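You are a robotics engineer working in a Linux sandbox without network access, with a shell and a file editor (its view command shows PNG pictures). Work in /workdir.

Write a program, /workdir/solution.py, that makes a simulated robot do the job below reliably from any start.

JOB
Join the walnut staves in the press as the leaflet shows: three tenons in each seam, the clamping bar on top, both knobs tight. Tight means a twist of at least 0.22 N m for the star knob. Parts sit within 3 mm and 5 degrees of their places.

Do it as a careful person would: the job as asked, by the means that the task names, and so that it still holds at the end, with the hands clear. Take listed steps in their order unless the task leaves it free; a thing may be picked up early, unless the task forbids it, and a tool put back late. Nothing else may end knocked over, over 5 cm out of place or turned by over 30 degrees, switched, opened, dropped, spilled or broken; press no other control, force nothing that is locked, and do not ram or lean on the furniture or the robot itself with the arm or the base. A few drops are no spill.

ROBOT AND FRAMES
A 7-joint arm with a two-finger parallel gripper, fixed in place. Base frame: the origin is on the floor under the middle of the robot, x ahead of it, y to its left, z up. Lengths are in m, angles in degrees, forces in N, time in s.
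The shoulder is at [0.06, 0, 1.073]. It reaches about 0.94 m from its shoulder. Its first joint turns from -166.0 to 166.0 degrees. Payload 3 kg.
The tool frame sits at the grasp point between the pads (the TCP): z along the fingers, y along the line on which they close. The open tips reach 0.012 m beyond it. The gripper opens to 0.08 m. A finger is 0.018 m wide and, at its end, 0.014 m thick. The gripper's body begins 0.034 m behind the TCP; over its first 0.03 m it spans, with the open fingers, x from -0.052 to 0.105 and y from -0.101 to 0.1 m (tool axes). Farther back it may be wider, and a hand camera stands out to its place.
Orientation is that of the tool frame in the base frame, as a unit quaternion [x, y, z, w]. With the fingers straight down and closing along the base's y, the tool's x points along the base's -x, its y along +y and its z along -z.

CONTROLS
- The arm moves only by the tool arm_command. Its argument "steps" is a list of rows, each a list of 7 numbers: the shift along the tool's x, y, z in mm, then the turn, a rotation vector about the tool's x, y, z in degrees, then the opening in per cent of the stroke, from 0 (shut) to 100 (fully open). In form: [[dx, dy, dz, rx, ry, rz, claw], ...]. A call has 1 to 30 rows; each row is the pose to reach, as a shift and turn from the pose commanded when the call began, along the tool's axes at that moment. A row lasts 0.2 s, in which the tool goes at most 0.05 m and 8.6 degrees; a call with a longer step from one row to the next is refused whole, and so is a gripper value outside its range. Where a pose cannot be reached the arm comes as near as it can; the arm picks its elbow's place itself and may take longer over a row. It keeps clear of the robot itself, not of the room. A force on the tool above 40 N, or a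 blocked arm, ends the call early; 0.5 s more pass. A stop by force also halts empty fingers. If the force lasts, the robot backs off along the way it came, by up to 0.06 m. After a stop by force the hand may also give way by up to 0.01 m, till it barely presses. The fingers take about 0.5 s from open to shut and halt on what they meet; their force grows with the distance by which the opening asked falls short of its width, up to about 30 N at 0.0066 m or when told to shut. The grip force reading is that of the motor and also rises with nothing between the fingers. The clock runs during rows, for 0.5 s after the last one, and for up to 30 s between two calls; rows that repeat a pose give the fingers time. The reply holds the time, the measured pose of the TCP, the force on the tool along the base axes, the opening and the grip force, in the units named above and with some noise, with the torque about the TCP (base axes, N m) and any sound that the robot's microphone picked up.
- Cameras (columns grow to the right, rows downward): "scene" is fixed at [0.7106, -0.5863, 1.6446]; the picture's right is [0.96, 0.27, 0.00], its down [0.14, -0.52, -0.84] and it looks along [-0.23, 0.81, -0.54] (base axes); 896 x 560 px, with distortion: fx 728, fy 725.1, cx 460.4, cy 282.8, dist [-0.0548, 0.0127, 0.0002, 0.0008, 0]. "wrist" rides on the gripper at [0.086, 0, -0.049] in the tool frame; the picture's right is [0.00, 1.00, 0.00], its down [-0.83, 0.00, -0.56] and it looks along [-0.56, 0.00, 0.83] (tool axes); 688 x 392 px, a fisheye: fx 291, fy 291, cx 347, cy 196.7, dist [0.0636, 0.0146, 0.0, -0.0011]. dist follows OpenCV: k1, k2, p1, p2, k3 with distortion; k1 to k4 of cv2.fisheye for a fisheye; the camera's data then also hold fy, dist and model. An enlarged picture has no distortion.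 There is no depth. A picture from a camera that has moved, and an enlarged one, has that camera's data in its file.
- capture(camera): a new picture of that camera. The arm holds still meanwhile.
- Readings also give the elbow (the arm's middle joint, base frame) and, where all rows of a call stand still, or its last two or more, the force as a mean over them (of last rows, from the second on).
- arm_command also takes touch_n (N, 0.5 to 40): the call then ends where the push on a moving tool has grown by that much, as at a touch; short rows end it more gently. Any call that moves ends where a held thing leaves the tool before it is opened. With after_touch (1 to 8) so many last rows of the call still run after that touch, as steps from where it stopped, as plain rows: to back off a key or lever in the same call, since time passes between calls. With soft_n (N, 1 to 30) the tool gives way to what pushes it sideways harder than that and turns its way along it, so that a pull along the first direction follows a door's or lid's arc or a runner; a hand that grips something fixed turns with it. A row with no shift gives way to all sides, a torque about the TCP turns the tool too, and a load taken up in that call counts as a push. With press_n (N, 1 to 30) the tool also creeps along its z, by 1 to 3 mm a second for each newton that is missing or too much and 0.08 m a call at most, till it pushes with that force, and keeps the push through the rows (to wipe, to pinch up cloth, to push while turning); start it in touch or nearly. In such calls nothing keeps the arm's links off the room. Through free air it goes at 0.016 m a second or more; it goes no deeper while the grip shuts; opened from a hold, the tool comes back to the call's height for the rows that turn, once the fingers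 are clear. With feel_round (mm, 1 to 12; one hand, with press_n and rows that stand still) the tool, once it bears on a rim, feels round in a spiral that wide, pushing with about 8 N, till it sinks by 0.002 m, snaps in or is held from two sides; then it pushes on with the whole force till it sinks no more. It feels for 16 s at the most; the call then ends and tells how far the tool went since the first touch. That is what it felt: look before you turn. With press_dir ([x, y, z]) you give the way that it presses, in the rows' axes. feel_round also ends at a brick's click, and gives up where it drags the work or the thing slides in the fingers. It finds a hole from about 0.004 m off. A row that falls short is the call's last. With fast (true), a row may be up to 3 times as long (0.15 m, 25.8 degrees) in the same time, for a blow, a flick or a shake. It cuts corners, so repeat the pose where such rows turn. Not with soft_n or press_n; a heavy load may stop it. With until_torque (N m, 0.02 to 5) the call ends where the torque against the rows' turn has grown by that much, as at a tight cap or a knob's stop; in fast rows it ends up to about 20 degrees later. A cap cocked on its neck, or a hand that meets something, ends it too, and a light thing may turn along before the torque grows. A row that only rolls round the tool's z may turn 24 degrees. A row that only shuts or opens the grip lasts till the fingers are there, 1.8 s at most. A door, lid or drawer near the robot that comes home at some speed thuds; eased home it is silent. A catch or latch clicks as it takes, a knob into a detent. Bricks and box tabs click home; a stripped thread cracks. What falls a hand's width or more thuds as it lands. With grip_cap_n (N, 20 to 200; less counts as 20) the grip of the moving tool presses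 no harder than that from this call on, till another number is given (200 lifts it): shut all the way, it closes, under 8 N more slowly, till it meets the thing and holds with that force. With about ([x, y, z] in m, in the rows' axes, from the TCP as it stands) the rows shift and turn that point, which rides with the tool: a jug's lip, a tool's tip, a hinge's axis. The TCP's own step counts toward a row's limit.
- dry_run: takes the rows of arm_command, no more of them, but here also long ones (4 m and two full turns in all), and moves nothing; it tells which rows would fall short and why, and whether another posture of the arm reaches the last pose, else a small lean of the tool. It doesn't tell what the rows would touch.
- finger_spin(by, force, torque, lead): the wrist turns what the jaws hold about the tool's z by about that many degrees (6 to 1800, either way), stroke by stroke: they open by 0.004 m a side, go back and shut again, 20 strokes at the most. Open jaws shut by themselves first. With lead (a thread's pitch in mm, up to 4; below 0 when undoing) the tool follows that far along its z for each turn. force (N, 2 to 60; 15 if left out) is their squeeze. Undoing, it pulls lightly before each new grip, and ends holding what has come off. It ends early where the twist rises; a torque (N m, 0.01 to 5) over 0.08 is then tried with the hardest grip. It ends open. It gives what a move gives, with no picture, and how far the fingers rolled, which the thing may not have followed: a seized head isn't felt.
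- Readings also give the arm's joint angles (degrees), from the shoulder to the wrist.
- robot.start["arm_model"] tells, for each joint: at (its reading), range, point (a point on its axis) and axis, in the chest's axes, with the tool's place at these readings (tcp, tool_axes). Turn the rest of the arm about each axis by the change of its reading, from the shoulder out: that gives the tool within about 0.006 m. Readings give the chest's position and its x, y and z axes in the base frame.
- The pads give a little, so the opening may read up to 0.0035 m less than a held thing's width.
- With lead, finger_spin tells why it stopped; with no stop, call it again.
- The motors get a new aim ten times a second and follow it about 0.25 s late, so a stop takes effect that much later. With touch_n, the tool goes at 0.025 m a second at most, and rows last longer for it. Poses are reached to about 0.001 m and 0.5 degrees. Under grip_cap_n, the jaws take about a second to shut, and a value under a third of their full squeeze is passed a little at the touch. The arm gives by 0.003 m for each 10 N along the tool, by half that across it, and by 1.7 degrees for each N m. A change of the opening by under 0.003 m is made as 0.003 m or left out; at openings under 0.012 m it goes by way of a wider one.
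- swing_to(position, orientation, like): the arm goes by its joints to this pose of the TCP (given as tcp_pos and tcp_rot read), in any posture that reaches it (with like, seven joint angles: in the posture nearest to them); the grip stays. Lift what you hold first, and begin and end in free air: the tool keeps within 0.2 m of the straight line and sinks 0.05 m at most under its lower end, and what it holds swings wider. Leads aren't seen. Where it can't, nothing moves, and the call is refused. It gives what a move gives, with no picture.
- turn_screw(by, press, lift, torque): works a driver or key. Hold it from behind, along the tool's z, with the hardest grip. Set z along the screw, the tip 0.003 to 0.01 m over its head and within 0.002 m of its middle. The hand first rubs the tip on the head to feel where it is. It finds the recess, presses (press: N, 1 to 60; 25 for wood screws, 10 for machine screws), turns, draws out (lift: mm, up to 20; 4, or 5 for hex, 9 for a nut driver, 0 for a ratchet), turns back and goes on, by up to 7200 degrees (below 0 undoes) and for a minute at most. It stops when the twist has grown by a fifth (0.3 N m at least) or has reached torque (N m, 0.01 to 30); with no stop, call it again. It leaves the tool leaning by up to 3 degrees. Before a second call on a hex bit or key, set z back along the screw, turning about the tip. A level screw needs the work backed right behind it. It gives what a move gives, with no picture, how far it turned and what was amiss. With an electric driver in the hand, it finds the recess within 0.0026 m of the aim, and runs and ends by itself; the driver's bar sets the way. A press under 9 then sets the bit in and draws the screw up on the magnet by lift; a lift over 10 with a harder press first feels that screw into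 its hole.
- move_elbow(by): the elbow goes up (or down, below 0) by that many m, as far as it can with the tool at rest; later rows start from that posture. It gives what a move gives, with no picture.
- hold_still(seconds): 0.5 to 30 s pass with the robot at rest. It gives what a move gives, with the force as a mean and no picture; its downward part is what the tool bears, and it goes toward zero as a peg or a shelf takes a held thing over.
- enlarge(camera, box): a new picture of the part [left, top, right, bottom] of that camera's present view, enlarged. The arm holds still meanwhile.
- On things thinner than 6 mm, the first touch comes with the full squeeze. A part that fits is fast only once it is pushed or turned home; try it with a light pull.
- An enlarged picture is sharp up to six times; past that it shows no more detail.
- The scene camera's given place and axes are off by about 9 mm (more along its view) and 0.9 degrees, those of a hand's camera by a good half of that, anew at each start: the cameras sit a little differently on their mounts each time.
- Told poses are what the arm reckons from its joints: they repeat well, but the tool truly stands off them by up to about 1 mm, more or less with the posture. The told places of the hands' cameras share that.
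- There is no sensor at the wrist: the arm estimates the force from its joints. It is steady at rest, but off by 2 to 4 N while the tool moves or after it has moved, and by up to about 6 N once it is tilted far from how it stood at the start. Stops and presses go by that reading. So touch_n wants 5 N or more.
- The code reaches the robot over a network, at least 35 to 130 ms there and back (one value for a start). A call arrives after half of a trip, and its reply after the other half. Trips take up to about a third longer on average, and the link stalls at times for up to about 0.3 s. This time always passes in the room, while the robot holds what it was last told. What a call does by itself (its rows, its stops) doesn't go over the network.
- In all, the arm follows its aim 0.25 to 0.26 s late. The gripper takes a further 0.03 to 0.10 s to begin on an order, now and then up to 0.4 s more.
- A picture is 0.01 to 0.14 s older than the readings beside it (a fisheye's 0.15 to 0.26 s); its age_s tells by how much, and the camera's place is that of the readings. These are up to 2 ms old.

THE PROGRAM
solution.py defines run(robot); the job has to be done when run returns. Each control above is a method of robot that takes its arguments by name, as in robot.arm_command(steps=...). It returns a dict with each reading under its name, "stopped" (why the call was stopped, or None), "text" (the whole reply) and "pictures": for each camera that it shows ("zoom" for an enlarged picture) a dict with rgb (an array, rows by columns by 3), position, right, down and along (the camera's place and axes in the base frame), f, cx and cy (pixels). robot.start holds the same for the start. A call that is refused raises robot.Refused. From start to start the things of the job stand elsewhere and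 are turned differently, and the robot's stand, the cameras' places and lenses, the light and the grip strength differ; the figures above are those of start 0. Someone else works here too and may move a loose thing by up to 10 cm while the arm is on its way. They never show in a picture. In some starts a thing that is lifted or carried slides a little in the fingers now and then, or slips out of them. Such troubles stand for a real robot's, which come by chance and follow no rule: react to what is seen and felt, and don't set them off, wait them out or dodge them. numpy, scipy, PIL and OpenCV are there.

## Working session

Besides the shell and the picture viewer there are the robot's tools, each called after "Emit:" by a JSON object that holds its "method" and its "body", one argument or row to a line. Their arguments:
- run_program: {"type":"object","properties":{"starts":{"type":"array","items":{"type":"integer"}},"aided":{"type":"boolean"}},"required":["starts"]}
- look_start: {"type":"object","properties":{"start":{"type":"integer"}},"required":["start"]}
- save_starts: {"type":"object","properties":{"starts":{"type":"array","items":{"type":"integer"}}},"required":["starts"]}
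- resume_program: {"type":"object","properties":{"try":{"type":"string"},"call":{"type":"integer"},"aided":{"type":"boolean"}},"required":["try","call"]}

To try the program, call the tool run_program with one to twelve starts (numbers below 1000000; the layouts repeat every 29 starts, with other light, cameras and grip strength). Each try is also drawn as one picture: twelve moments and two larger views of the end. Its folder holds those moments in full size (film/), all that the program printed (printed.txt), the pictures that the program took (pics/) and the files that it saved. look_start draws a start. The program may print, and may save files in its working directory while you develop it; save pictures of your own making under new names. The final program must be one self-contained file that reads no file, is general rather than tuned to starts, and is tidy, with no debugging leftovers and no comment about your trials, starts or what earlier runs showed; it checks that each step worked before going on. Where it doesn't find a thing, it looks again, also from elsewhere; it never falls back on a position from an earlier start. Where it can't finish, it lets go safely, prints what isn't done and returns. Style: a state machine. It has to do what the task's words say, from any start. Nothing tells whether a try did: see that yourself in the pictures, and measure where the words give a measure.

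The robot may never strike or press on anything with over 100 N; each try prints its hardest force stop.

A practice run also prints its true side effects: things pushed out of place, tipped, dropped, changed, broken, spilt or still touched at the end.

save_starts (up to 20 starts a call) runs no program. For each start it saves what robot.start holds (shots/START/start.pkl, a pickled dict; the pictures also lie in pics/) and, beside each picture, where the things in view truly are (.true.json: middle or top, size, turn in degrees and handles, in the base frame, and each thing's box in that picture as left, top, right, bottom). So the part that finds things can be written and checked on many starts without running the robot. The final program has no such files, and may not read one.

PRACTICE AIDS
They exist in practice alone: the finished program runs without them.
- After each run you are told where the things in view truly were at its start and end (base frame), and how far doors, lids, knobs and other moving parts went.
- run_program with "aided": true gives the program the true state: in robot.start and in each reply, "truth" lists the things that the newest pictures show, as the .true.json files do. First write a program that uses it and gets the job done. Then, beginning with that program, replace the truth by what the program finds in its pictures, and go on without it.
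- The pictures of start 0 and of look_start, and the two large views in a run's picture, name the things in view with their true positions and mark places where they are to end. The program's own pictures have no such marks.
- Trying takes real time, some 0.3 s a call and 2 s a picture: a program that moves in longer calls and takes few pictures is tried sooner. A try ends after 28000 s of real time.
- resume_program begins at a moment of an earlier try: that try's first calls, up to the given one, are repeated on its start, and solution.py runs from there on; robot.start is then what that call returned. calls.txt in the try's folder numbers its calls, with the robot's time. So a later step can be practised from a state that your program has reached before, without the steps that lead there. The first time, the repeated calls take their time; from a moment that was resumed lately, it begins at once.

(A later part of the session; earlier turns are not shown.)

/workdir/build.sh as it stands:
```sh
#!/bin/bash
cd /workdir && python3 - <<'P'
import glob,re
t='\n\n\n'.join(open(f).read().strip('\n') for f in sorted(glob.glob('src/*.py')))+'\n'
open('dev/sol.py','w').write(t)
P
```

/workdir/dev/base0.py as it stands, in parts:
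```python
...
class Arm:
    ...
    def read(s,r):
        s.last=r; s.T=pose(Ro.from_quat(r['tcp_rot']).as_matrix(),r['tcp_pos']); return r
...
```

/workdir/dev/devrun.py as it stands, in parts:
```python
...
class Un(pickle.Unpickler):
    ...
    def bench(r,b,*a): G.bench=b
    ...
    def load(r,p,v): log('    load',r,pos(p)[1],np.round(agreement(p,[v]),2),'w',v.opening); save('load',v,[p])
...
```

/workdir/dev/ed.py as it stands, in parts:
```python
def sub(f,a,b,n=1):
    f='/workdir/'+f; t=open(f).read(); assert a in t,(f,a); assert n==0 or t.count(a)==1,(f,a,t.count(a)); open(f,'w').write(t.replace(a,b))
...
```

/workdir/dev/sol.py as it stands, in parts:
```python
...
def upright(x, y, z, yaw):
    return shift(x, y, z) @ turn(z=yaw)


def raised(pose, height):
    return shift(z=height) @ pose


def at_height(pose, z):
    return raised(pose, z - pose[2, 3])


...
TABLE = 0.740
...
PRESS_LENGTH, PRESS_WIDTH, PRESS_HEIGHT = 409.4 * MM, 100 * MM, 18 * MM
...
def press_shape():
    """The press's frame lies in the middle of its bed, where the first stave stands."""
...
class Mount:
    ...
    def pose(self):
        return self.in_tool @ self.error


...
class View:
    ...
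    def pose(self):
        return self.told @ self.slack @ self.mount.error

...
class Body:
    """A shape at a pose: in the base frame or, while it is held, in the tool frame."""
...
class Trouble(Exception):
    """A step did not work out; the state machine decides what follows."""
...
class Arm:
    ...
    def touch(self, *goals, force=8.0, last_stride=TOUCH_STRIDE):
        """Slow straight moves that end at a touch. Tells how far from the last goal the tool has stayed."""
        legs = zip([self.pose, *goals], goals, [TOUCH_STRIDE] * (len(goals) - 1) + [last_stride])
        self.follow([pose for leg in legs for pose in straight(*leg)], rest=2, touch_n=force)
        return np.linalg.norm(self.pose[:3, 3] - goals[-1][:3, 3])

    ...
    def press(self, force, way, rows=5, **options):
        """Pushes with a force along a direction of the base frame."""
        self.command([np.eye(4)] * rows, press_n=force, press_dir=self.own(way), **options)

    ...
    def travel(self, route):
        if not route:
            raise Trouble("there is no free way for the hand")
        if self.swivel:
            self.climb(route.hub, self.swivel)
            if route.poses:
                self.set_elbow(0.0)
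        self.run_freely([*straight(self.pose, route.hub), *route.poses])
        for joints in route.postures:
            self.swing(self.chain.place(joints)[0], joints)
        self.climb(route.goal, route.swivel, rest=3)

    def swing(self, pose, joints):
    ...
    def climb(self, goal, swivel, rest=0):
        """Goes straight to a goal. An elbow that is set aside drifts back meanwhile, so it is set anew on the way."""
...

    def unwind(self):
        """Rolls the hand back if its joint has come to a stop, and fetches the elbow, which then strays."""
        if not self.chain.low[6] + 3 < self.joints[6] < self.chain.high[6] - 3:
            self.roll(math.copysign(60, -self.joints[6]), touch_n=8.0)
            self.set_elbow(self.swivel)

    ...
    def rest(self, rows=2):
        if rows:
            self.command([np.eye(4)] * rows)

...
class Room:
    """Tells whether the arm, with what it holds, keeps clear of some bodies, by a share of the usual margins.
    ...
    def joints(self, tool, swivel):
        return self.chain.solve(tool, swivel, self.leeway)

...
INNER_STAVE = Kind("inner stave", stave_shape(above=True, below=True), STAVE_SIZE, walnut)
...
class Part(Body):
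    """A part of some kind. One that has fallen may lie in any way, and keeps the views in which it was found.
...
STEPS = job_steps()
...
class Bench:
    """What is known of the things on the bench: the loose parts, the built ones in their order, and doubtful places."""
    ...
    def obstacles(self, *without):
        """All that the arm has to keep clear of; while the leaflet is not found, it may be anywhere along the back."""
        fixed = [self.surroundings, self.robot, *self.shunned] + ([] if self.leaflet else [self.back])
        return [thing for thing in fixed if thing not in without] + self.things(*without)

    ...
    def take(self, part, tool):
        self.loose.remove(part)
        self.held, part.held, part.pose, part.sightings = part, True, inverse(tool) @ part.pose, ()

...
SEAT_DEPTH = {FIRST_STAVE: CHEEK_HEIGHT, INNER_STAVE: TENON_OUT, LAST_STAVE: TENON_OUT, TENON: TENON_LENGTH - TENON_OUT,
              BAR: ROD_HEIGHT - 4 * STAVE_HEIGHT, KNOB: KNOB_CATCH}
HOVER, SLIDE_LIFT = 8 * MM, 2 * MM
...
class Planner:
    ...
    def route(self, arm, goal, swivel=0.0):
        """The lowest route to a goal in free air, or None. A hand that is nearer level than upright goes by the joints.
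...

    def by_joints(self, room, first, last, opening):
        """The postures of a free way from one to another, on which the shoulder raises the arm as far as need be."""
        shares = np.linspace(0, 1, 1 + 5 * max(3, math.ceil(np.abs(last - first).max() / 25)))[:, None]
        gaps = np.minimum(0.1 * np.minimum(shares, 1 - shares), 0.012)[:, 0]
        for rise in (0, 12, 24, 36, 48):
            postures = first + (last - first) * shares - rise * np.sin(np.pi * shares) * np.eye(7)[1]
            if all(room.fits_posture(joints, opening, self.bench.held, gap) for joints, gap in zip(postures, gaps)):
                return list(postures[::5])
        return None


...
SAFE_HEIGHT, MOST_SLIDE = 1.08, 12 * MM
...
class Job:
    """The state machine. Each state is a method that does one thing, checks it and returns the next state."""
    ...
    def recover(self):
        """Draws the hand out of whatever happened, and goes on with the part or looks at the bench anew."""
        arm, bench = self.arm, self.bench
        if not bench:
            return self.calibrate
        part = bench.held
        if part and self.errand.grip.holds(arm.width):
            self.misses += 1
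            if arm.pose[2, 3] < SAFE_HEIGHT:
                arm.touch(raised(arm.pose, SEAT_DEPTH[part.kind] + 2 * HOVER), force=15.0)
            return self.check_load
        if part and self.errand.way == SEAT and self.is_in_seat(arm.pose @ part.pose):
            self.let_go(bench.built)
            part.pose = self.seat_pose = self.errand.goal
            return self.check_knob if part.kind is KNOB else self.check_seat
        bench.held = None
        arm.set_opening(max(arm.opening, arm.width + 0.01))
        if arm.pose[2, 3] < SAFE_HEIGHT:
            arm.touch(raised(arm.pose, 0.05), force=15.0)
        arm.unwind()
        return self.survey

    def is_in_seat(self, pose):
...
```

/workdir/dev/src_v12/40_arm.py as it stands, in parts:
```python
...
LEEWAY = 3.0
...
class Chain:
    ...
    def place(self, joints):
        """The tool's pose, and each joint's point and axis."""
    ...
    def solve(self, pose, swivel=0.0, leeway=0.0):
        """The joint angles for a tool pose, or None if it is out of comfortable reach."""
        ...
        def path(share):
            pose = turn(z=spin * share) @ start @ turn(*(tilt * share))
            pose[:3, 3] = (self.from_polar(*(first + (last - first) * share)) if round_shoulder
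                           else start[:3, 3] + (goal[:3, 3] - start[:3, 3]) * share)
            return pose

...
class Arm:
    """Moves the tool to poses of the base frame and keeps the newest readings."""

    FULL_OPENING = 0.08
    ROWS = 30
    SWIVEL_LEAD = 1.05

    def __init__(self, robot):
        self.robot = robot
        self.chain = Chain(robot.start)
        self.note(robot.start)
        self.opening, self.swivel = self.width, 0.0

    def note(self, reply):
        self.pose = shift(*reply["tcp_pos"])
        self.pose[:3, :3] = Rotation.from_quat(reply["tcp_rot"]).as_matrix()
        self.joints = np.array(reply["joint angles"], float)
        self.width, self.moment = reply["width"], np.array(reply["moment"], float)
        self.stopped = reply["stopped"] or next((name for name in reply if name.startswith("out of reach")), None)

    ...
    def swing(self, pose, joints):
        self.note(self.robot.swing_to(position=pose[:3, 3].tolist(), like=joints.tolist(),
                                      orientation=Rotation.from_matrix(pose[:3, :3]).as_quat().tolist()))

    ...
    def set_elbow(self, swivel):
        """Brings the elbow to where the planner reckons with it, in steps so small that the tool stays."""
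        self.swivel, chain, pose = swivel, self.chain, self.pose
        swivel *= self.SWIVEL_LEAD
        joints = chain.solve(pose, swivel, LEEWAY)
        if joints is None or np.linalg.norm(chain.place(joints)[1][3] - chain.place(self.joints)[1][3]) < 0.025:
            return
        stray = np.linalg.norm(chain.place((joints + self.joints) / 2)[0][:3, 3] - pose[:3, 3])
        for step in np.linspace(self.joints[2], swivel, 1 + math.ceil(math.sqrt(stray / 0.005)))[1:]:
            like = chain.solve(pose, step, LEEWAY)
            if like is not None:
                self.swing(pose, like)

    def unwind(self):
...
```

View /tmp/m.png

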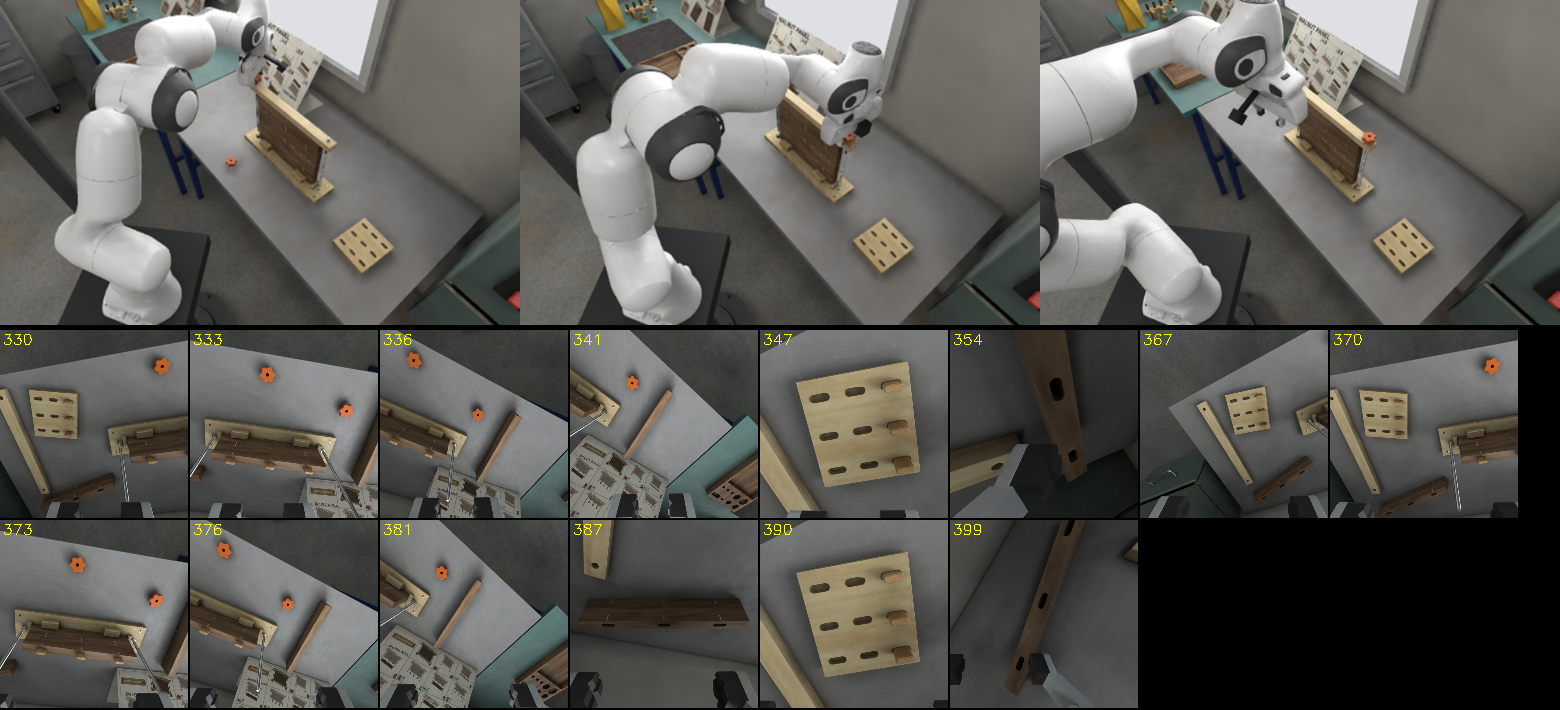

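```bash
cd /workdir && python3 - <<'EOF'
import sys
sys.path.insert(0,'dev')
from ed import sub
f='src/40_arm.py'
sub(f,'''        stray = np.linalg.norm(chain.place((joints + self.joints) / 2)[0][:3, 3] - pose[:3, 3])
        for step in np.linspace(self.joints[2], swivel, 1 + math.ceil(math.sqrt(stray / 0.005)))[1:]:
            like = chain.solve(pose, step, LEEWAY)
            if like is not None:
                self.swing(pose, like)
''','''        if abs(self.joints[2]) > self.MOST_SWIVEL:
            self.note(self.robot.move_elbow(by=0.3))
        stray = np.linalg.norm(chain.place((joints + self.joints) / 2)[0][:3, 3] - pose[:3, 3])
        for step in np.linspace(self.joints[2], swivel, 1 + math.ceil(math.sqrt(stray / 0.005)))[1:]:
            like = chain.solve(pose, step, LEEWAY)
            if like is not None:
                self.swing(pose, like)
''')
sub(f,'''    SWIVEL_LEAD = 1.05
''','''    SWIVEL_LEAD, MOST_SWIVEL = 1.05, 85.0
''')
EOF
./build.sh
cat > solution.py <<'EOF'
import sys; sys.path.insert(0,'/workdir/dev')
def run(robot):
    import numpy as np, sol
    from sol import Arm, LEEWAY
    np.set_printoptions(precision=3,suppress=True,linewidth=200)
    class R:
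        start=robot.start
        def __getattr__(self,n):
            def f(**k):
                try: r=getattr(robot,n)(**k)
                except robot.Refused as e: print(n,k.get('like'),'REFUSED'); raise
                print(n,np.round(k.get('like',[0])),r['joint angles'],r['tcp_pos'],r['elbow'],r['width'],r['stopped'],r['time_s']); return r
            return f
    arm=Arm(R()); arm.opening=0.0
    print([arm.chain.solve(arm.pose,s,LEEWAY) for s in (0,25,50,70,-25,-70)])
    arm.set_elbow(0.0)
EOF
cat > /tmp/q3.py <<'EOF'
import pickle,glob,numpy as np
n=0;rows=[]
for f in glob.glob('/workdir/runs/0[45]*/rec.pkl'):
    C=pickle.load(open(f,'rb'))[1]; prev=None; n+=1
    for i,(name,kw,c) in enumerate(C):
        if isinstance(c,dict) and 'joint angles' in c:
            q=np.array(c['joint angles'])
            if name=='swing_to' and prev is not None and (abs(prev[2])>80 or np.abs(q-prev).max()>60): rows.append((f.split('/')[3],i,prev.round().tolist(),q.round().tolist()))
            prev=q
print(n,len(rows)); [print(r) for r in rows[:25]]
EOF
python3 /tmp/q3.py
```

```text
64 17
('045_start204', 285, [-89.0, 71.0, 80.0, 114.0, -76.0, 74.0, 22.0], [-84.0, 57.0, 71.0, 114.0, -64.0, 62.0, 18.0])
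('041_start175', 287, [-89.0, 71.0, 80.0, 114.0, -76.0, 74.0, 22.0], [-85.0, 56.0, 71.0, 115.0, -64.0, 61.0, 18.0])
('041_start175', 291, [-90.0, 46.0, 81.0, 113.0, -50.0, 68.0, 12.0], [-85.0, 32.0, 71.0, 114.0, -36.0, 60.0, 3.0])
('041_start169', 167, [-25.0, 66.0, 81.0, 104.0, -68.0, 77.0, -152.0], [-22.0, 53.0, 72.0, 104.0, -56.0, 67.0, -157.0])
('041_start169', 170, [-26.0, 46.0, 81.0, 99.0, -47.0, 77.0, -162.0], [-23.0, 37.0, 73.0, 100.0, -37.0, 71.0, -167.0])
('041_start170', 184, [91.0, 65.0, -81.0, 87.0, 65.0, 83.0, -94.0], [88.0, 54.0, -70.0, 88.0, 52.0, 74.0, -90.0])
('047_start209', 186, [5.0, 68.0, 81.0, 141.0, -105.0, 72.0, 106.0], [9.0, 53.0, 76.0, 140.0, -99.0, 59.0, 108.0])
('047_start209', 189, [4.0, 40.0, 83.0, 141.0, -86.0, 52.0, 104.0], [9.0, 27.0, 76.0, 142.0, -77.0, 39.0, 101.0])
('047_start209', 375, [6.0, 67.0, 80.0, 141.0, -105.0, 71.0, 106.0], [9.0, 53.0, 76.0, 140.0, -99.0, 58.0, 109.0])
('047_start209', 378, [4.0, 40.0, 83.0, 142.0, -86.0, 52.0, 104.0], [8.0, 25.0, 77.0, 142.0, -77.0, 38.0, 102.0])
('047_start193', 196, [-6.0, 16.0, 15.0, 146.0, -110.0, 8.0, 118.0], [46.0, 18.0, -18.0, 160.0, 19.0, -17.0, 11.0])
('047_start193', 207, [115.0, 12.0, -87.0, 157.0, 25.0, 3.0, 5.0], [78.0, -1.0, -66.0, 154.0, -51.0, 8.0, 62.0])
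('047_start193', 457, [-114.0, 68.0, 81.0, 145.0, -107.0, 69.0, 101.0], [-109.0, 50.0, 76.0, 144.0, -100.0, 53.0, 104.0])
('047_start193', 460, [-117.0, 43.0, 86.0, 146.0, -89.0, 51.0, 99.0], [-110.0, 18.0, 78.0, 147.0, -74.0, 29.0, 95.0])
('049_start205', 72, [-35.0, 63.0, 80.0, 107.0, -66.0, 74.0, 22.0], [-32.0, 50.0, 71.0, 108.0, -54.0, 64.0, 17.0])
('049_start205', 75, [-36.0, 43.0, 80.0, 103.0, -45.0, 73.0, 13.0], [-32.0, 33.0, 71.0, 104.0, -34.0, 68.0, 7.0])
('040_start168', 203, [-4.0, 62.0, 81.0, 56.0, -62.0, 98.0, -177.0], [-0.0, 52.0, 63.0, 57.0, -46.0, 91.0, -181.0])
```

Emit:
{"method": "resume_program", "body": {
  "try": "052_start231",
  "call": 376
}}

```text
start 231: the program crashed; ended at 786 s after 4 calls; force stops 0; side effects: pn stave2 is still touched; picture: runs/054_start231/film.png
truly, at the start (base frame, m): outer walnut stave middle [0.238, 0.681, 0.768], turned 41.0 degrees; small loose tenon middle [0.562, 0.226, 0.772], turned -59.0 degrees; small loose tenon middle [0.603, 0.251, 0.772], turned -59.0 degrees; small loose tenon middle [0.644, 0.275, 0.772], turned -59.0 degrees; inner walnut stave middle [0.07, 0.801, 0.768], turned -168.0 degrees; small loose tenon middle [0.584, 0.19, 0.772], turned -59.0 degrees; small loose tenon middle [0.625, 0.215, 0.772], turned -59.0 degrees; small loose tenon middle [0.666, 0.239, 0.772], turned -59.0 degrees; inner walnut stave middle [0.847, 0.424, 0.768], turned -29.0 degrees; small loose tenon middle [0.605, 0.154, 0.772], turned -59.0 degrees; small loose tenon middle [0.646, 0.179, 0.772], turned -59.0 degrees; small loose tenon middle [0.688, 0.203, 0.772], turned -59.0 degrees; outer walnut stave middle [0.199, 0.74, 0.768], turned 49.0 degrees; maple clamping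 bar middle [0.406, 0.448, 0.751], turned -42.0 degrees; star knob middle [0.529, 0.68, 0.751], turned 169.0 degrees; star knob middle [0.345, 0.376, 0.751], turned 27.0 degrees
truly, at the end (base frame, m): outer walnut stave middle [0.461, 0.546, 0.786], turned -45.0 degrees; small loose tenon middle [0.562, 0.226, 0.772], turned -59.0 degrees; small loose tenon middle [0.603, 0.251, 0.772], turned -59.0 degrees; small loose tenon middle [0.644, 0.275, 0.772], turned -59.0 degrees; inner walnut stave middle [0.46, 0.546, 0.842], turned 135.0 degrees; small loose tenon middle [0.531, 0.474, 0.869], turned -45.0 degrees; small loose tenon middle [0.46, 0.546, 0.869], turned -45.0 degrees; small loose tenon middle [0.389, 0.617, 0.869], turned 135.0 degrees; inner walnut stave middle [0.418, 0.39, 0.858], turned -45.0 degrees; outer walnut stave middle [0.199, 0.74, 0.768], turned 49.0 degrees; maple clamping bar middle [0.787, 0.192, 0.751], turned -135.0 degrees; star knob middle [0.345, 0.376, 0.751], turned 27.0 degrees; tenon holder middle [0.625, 0.215, 0.752], turned -59.0 degrees
[array([ 67.875,  23.961,   0.   , 116.139, -44.709,  68.911, -39.248]), array([ 44.951,  26.421,  25.   , 115.02 , -53.42 ,  75.586, -34.342]), array([ 23.524,  35.25 ,  50.   , 113.803, -64.34 ,  86.055, -29.128]), array([  9.719,  52.436,  70.   , 112.606, -78.29 , 102.202, -24.655]), array([ 91.152,  25.986, -25.   , 117.159, -35.047,  63.17 , -45.264]), array([132.213,  57.281, -70.   , 118.79 ,  12.623,  55.872, -78.234])]
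move_elbow [0] [-94.0, -24.9, 160.3, 117.0, -37.0, 64.0, -44.2] [0.364, 0.4445, 0.8935] [0.102, 0.201, 1.3268] 0.0239 None 782.6
swing_to [-72. -31. 137. 118. -25.  59. -52.] [-72.9, -30.9, 137.8, 117.9, -25.2, 59.2, -51.7] [0.3635, 0.4446, 0.893] [0.05, 0.221, 1.3131] 0.0239 None 784.0
swing_to [-52. -50. 114. 119.   3.  55. -71.] [-51.9, -49.2, 115.0, 118.9, 1.7, 55.0, -70.7] [0.3635, 0.4451, 0.8931] [-0.043, 0.252, 1.253] 0.0239 None 785.6
swing_to [10.4440753226682, 50.88657039841333, 68.7, 112.67516780055614, -77.14409203768176, 100.80280130084174, -24.90817475132061] REFUSED
Traceback (most recent call last):
  File "solution.py", line 16, in run
    arm.set_elbow(0.0)
    ~~~~~~~~~~~~~^^^^^
  File "/workdir/dev/sol.py", line 892, in set_elbow
    self.swing(pose, like)
    ~~~~~~~~~~^^^^^^^^^^^^
  File "/workdir/dev/sol.py", line 865, in swing
    self.note(self.robot.swing_to(position=pose[:3, 3].tolist(), like=joints.tolist(),
              ~~~~~~~~~~~~~~~~~~~^^^^^^^^^^^^^^^^^^^^^^^^^^^^^^^^^^^^^^^^^^^^^^^^^^^^^
  File "solution.py", line 10, in f
    try: r=getattr(robot,n)(**k)
           ~~~~~~~~~~~~~~~~^^^^^
Refused: it found no way there; nothing moved
```

```bash
cd /workdir && cp dev/src_v12/40_arm.py src/40_arm.py && python3 - <<'EOF'
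import sys
sys.path.insert(0,'dev')
from ed import sub
f='src/40_arm.py'
sub(f,'''        stray = np.linalg.norm(chain.place((joints + self.joints) / 2)[0][:3, 3] - pose[:3, 3])
''','''        if self.is_overturned():
            raise Trouble("the shoulder has turned over")
        stray = np.linalg.norm(chain.place((joints + self.joints) / 2)[0][:3, 3] - pose[:3, 3])
''')
sub(f,'''        for joints in route.postures:
            self.swing(self.chain.place(joints)[0], joints)
        self.climb(route.goal, route.swivel, rest=3)
''','''        self.swing_through(route.postures)
        self.climb(route.goal, route.swivel, rest=3)

    def swing_through(self, postures):
        for joints in postures:
            self.swing(self.chain.place(joints)[0], joints)
''')
sub(f,'''    def unwind(self):
''','''    def is_overturned(self):
        """Whether the upper arm has rolled so far that the elbow cannot come back with the tool at rest."""
        return abs(self.joints[2]) > 90

    def raise_elbow(self):
        self.note(self.robot.move_elbow(by=0.3))
        self.swivel = 0.0

    def unwind(self):
''')
f='src/70_plan.py'
sub(f,'''    def by_joints(self, room, first, last, opening):
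''','''    def way_back(self, arm):
        """The postures of a free way from the arm's present posture to the usual one for its pose; maybe none."""
        room = Room(self.chain, self.bench.obstacles(), leeway=LEEWAY)
        usual = room.joints(arm.pose, 0.0)
        return [] if usual is None else self.by_joints(room, arm.joints, usual, max(arm.opening, arm.width)) or []

    def by_joints(self, room, first, last, opening):
''')
f='src/80_job.py'
sub(f,'''                arm.touch(raised(arm.pose, SEAT_DEPTH[part.kind] + 2 * HOVER), force=15.0)
            return self.check_load
''','''                arm.touch(raised(arm.pose, SEAT_DEPTH[part.kind] + 2 * HOVER), force=15.0)
            self.right_shoulder()
            return self.check_load
''')
sub(f,'''        arm.unwind()
        return self.survey
''','''        self.right_shoulder()
        arm.unwind()
        return self.survey

    def right_shoulder(self):
        """Brings back a shoulder that has turned over, with the hand above the work."""
        arm = self.arm
        if arm.is_overturned():
            arm.raise_elbow()
            arm.touch(at_height(arm.pose, max(arm.pose[2, 3], SAFE_HEIGHT)))
            arm.swing_through(self.planner.way_back(arm))
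''')
EOF
./build.sh; awk 'length>120' dev/sol.py; grep -n "co_argcount" dev/devrun.py | head -2
cat > solution.py <<'EOF'
import sys; sys.path.insert(0,'/workdir/dev')
def run(robot):
    import numpy as np, sol
    from sol import Arm, Bench, Body, Part, Planner, Job, Trouble, upright, press_shape, TABLE, PRESS_HEIGHT, STEPS, INNER_STAVE, inverse
    class R:
        start=robot.start
        def __getattr__(self,n):
            def f(**k):
                try: r=getattr(robot,n)(**k)
                except robot.Refused as e: print(n,k.get('like'),'REFUSED'); raise
                print(n,r['joint angles'],r['tcp_pos'],r['width'],r['stopped']); return r
            return f
    job=Job.__new__(Job); job.arm=arm=Arm(R()); arm.opening=0.0
    job.bench=b=Bench(Body(press_shape(),upright(0.461,0.546,TABLE+PRESS_HEIGHT,-45)),arm.chain.shoulder)
    b.built=[Part(k,b.press.pose@p) for k,p in STEPS[:8]]
    part=Part(INNER_STAVE,upright(0.418,0.39,0.858+0.028,-45)); b.loose.append(part); b.take(part,arm.pose)
    job.planner=Planner(arm.chain,b)
    try: arm.set_elbow(0.0)
    except Trouble as t: print('trouble',t)
    job.right_shoulder()
    arm.set_elbow(25.0)
EOF
```

```text
77:        if callable(f) and f.__code__.co_argcount==1 and name not in('report','check_grip'):
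```

Emit:
{"method": "resume_program", "body": {
  "try": "052_start231",
  "call": 376
}}

```text
start 231: the program ran to its end; ended at 802 s after 10 calls; force stops 0; side effects: pn stave2 is still touched; picture: runs/055_start231/film.png
truly, at the start (base frame, m): outer walnut stave middle [0.238, 0.681, 0.768], turned 41.0 degrees; small loose tenon middle [0.562, 0.226, 0.772], turned -59.0 degrees; small loose tenon middle [0.603, 0.251, 0.772], turned -59.0 degrees; small loose tenon middle [0.644, 0.275, 0.772], turned -59.0 degrees; inner walnut stave middle [0.07, 0.801, 0.768], turned -168.0 degrees; small loose tenon middle [0.584, 0.19, 0.772], turned -59.0 degrees; small loose tenon middle [0.625, 0.215, 0.772], turned -59.0 degrees; small loose tenon middle [0.666, 0.239, 0.772], turned -59.0 degrees; inner walnut stave middle [0.847, 0.424, 0.768], turned -29.0 degrees; small loose tenon middle [0.605, 0.154, 0.772], turned -59.0 degrees; small loose tenon middle [0.646, 0.179, 0.772], turned -59.0 degrees; small loose tenon middle [0.688, 0.203, 0.772], turned -59.0 degrees; outer walnut stave middle [0.199, 0.74, 0.768], turned 49.0 degrees; maple clamping bar middle [0.406, 0.448, 0.751], turned -42.0 degrees; star knob middle [0.529, 0.68, 0.751], turned 169.0 degrees; star knob middle [0.345, 0.376, 0.751], turned 27.0 degrees
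truly, at the end (base frame, m): outer walnut stave middle [0.461, 0.546, 0.786], turned -45.0 degrees; small loose tenon middle [0.562, 0.226, 0.772], turned -59.0 degrees; small loose tenon middle [0.603, 0.251, 0.772], turned -59.0 degrees; small loose tenon middle [0.644, 0.275, 0.772], turned -59.0 degrees; inner walnut stave middle [0.46, 0.546, 0.842], turned 135.0 degrees; small loose tenon middle [0.531, 0.474, 0.869], turned -45.0 degrees; small loose tenon middle [0.46, 0.546, 0.869], turned -45.0 degrees; small loose tenon middle [0.389, 0.617, 0.869], turned 135.0 degrees; inner walnut stave middle [0.417, 0.392, 1.04], turned -45.0 degrees; outer walnut stave middle [0.199, 0.74, 0.768], turned 49.0 degrees; maple clamping bar middle [0.787, 0.192, 0.751], turned -135.0 degrees; star knob middle [0.22, 0.589, 0.751], turned 135.0 degrees; star knob middle [0.345, 0.376, 0.751], turned 27.0 degrees
trouble the shoulder has turned over
move_elbow [-94.0, -24.9, 160.3, 117.0, -37.0, 64.0, -44.2] [0.364, 0.4445, 0.8935] 0.0239 None
arm_command [-69.3, -14.9, 135.3, 113.7, -32.3, 76.1, -55.7] [0.3634, 0.4459, 1.0359] 0.0237 None
arm_command [-69.6, -11.4, 136.4, 110.5, -34.1, 81.9, -57.6] [0.3625, 0.4463, 1.0797] 0.0237 None
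swing_to [-69.6, -11.3, 136.4, 110.5, -34.1, 82.0, -57.6] [0.3626, 0.4463, 1.0802] 0.0237 None
swing_to [-44.3, -9.2, 111.1, 110.3, -34.2, 82.2, -57.5] [0.3588, 0.4459, 1.1283] 0.0237 None
swing_to [-24.2, -6.0, 91.4, 110.2, -35.1, 82.8, -56.9] [0.3578, 0.442, 1.1548] 0.0237 None
swing_to [2.4, -1.3, 66.0, 110.2, -37.4, 83.9, -55.3] [0.3607, 0.4397, 1.1566] 0.0237 None
swing_to [23.4, 1.8, 45.4, 110.1, -38.2, 84.4, -54.9] [0.3638, 0.441, 1.1371] 0.0237 None
swing_to [45.2, 5.2, 24.1, 110.1, -39.3, 85.1, -54.0] [0.3649, 0.4431, 1.1066] 0.0237 None
swing_to [69.8, 8.6, 0.0, 109.8, -40.3, 86.0, -53.1] [0.3624, 0.4459, 1.0799] 0.0237 None
```

```bash
cd /workdir && python3 dev/unused.py; ./build.sh; cp dev/sol.py solution.py; cp dev/sol.py dev/solution_056.py; wc solution.py; python3 -c "import ast;ast.parse(open('solution.py').read())"; grep -n "open(\|pickle\|truth\|np.save\|imwrite" solution.py; diff dev/solution_052.py solution.py
```

```text
once: []
attrs stored only: []
['                print(f"Trouble in state {state.__name__}: {trouble}")', '            print("Not fitted:", ", ".join(left))', '        print("The panel is joined and both knobs are tight." if self.tight else "The knobs are not tight.")']
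[]
  2864  17489 146477 solution.py
860,861c860
<         for joints in route.postures:
<             self.swing(self.chain.place(joints)[0], joints)
---
>         self.swing_through(route.postures)
863a863,866
>     def swing_through(self, postures):
>         for joints in postures:
>             self.swing(self.chain.place(joints)[0], joints)
> 
885a889,890
>         if self.is_overturned():
>             raise Trouble("the shoulder has turned over")
891a897,904
>     def is_overturned(self):
>         """Whether the upper arm has rolled so far that the elbow cannot come back with the tool at rest."""
>         return abs(self.joints[2]) > 90
> 
>     def raise_elbow(self):
>         self.note(self.robot.move_elbow(by=0.3))
>         self.swivel = 0.0
> 
2077a2091,2096
>     def way_back(self, arm):
>         """The postures of a free way from the arm's present posture to the usual one for its pose; maybe none."""
>         room = Room(self.chain, self.bench.obstacles(), leeway=LEEWAY)
>         usual = room.joints(arm.pose, 0.0)
>         return [] if usual is None else self.by_joints(room, arm.joints, usual, max(arm.opening, arm.width)) or []
> 
2790a2810
>             self.right_shoulder()
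2799a2820
>         self.right_shoulder()
2801a2823,2830
> 
>     def right_shoulder(self):
>         """Brings back a shoulder that has turned over, with the hand above the work."""
>         arm = self.arm
>         if arm.is_overturned():
>             arm.raise_elbow()
>             arm.touch(at_height(arm.pose, max(arm.pose[2, 3], SAFE_HEIGHT)))
>             arm.swing_through(self.planner.way_back(arm))
```

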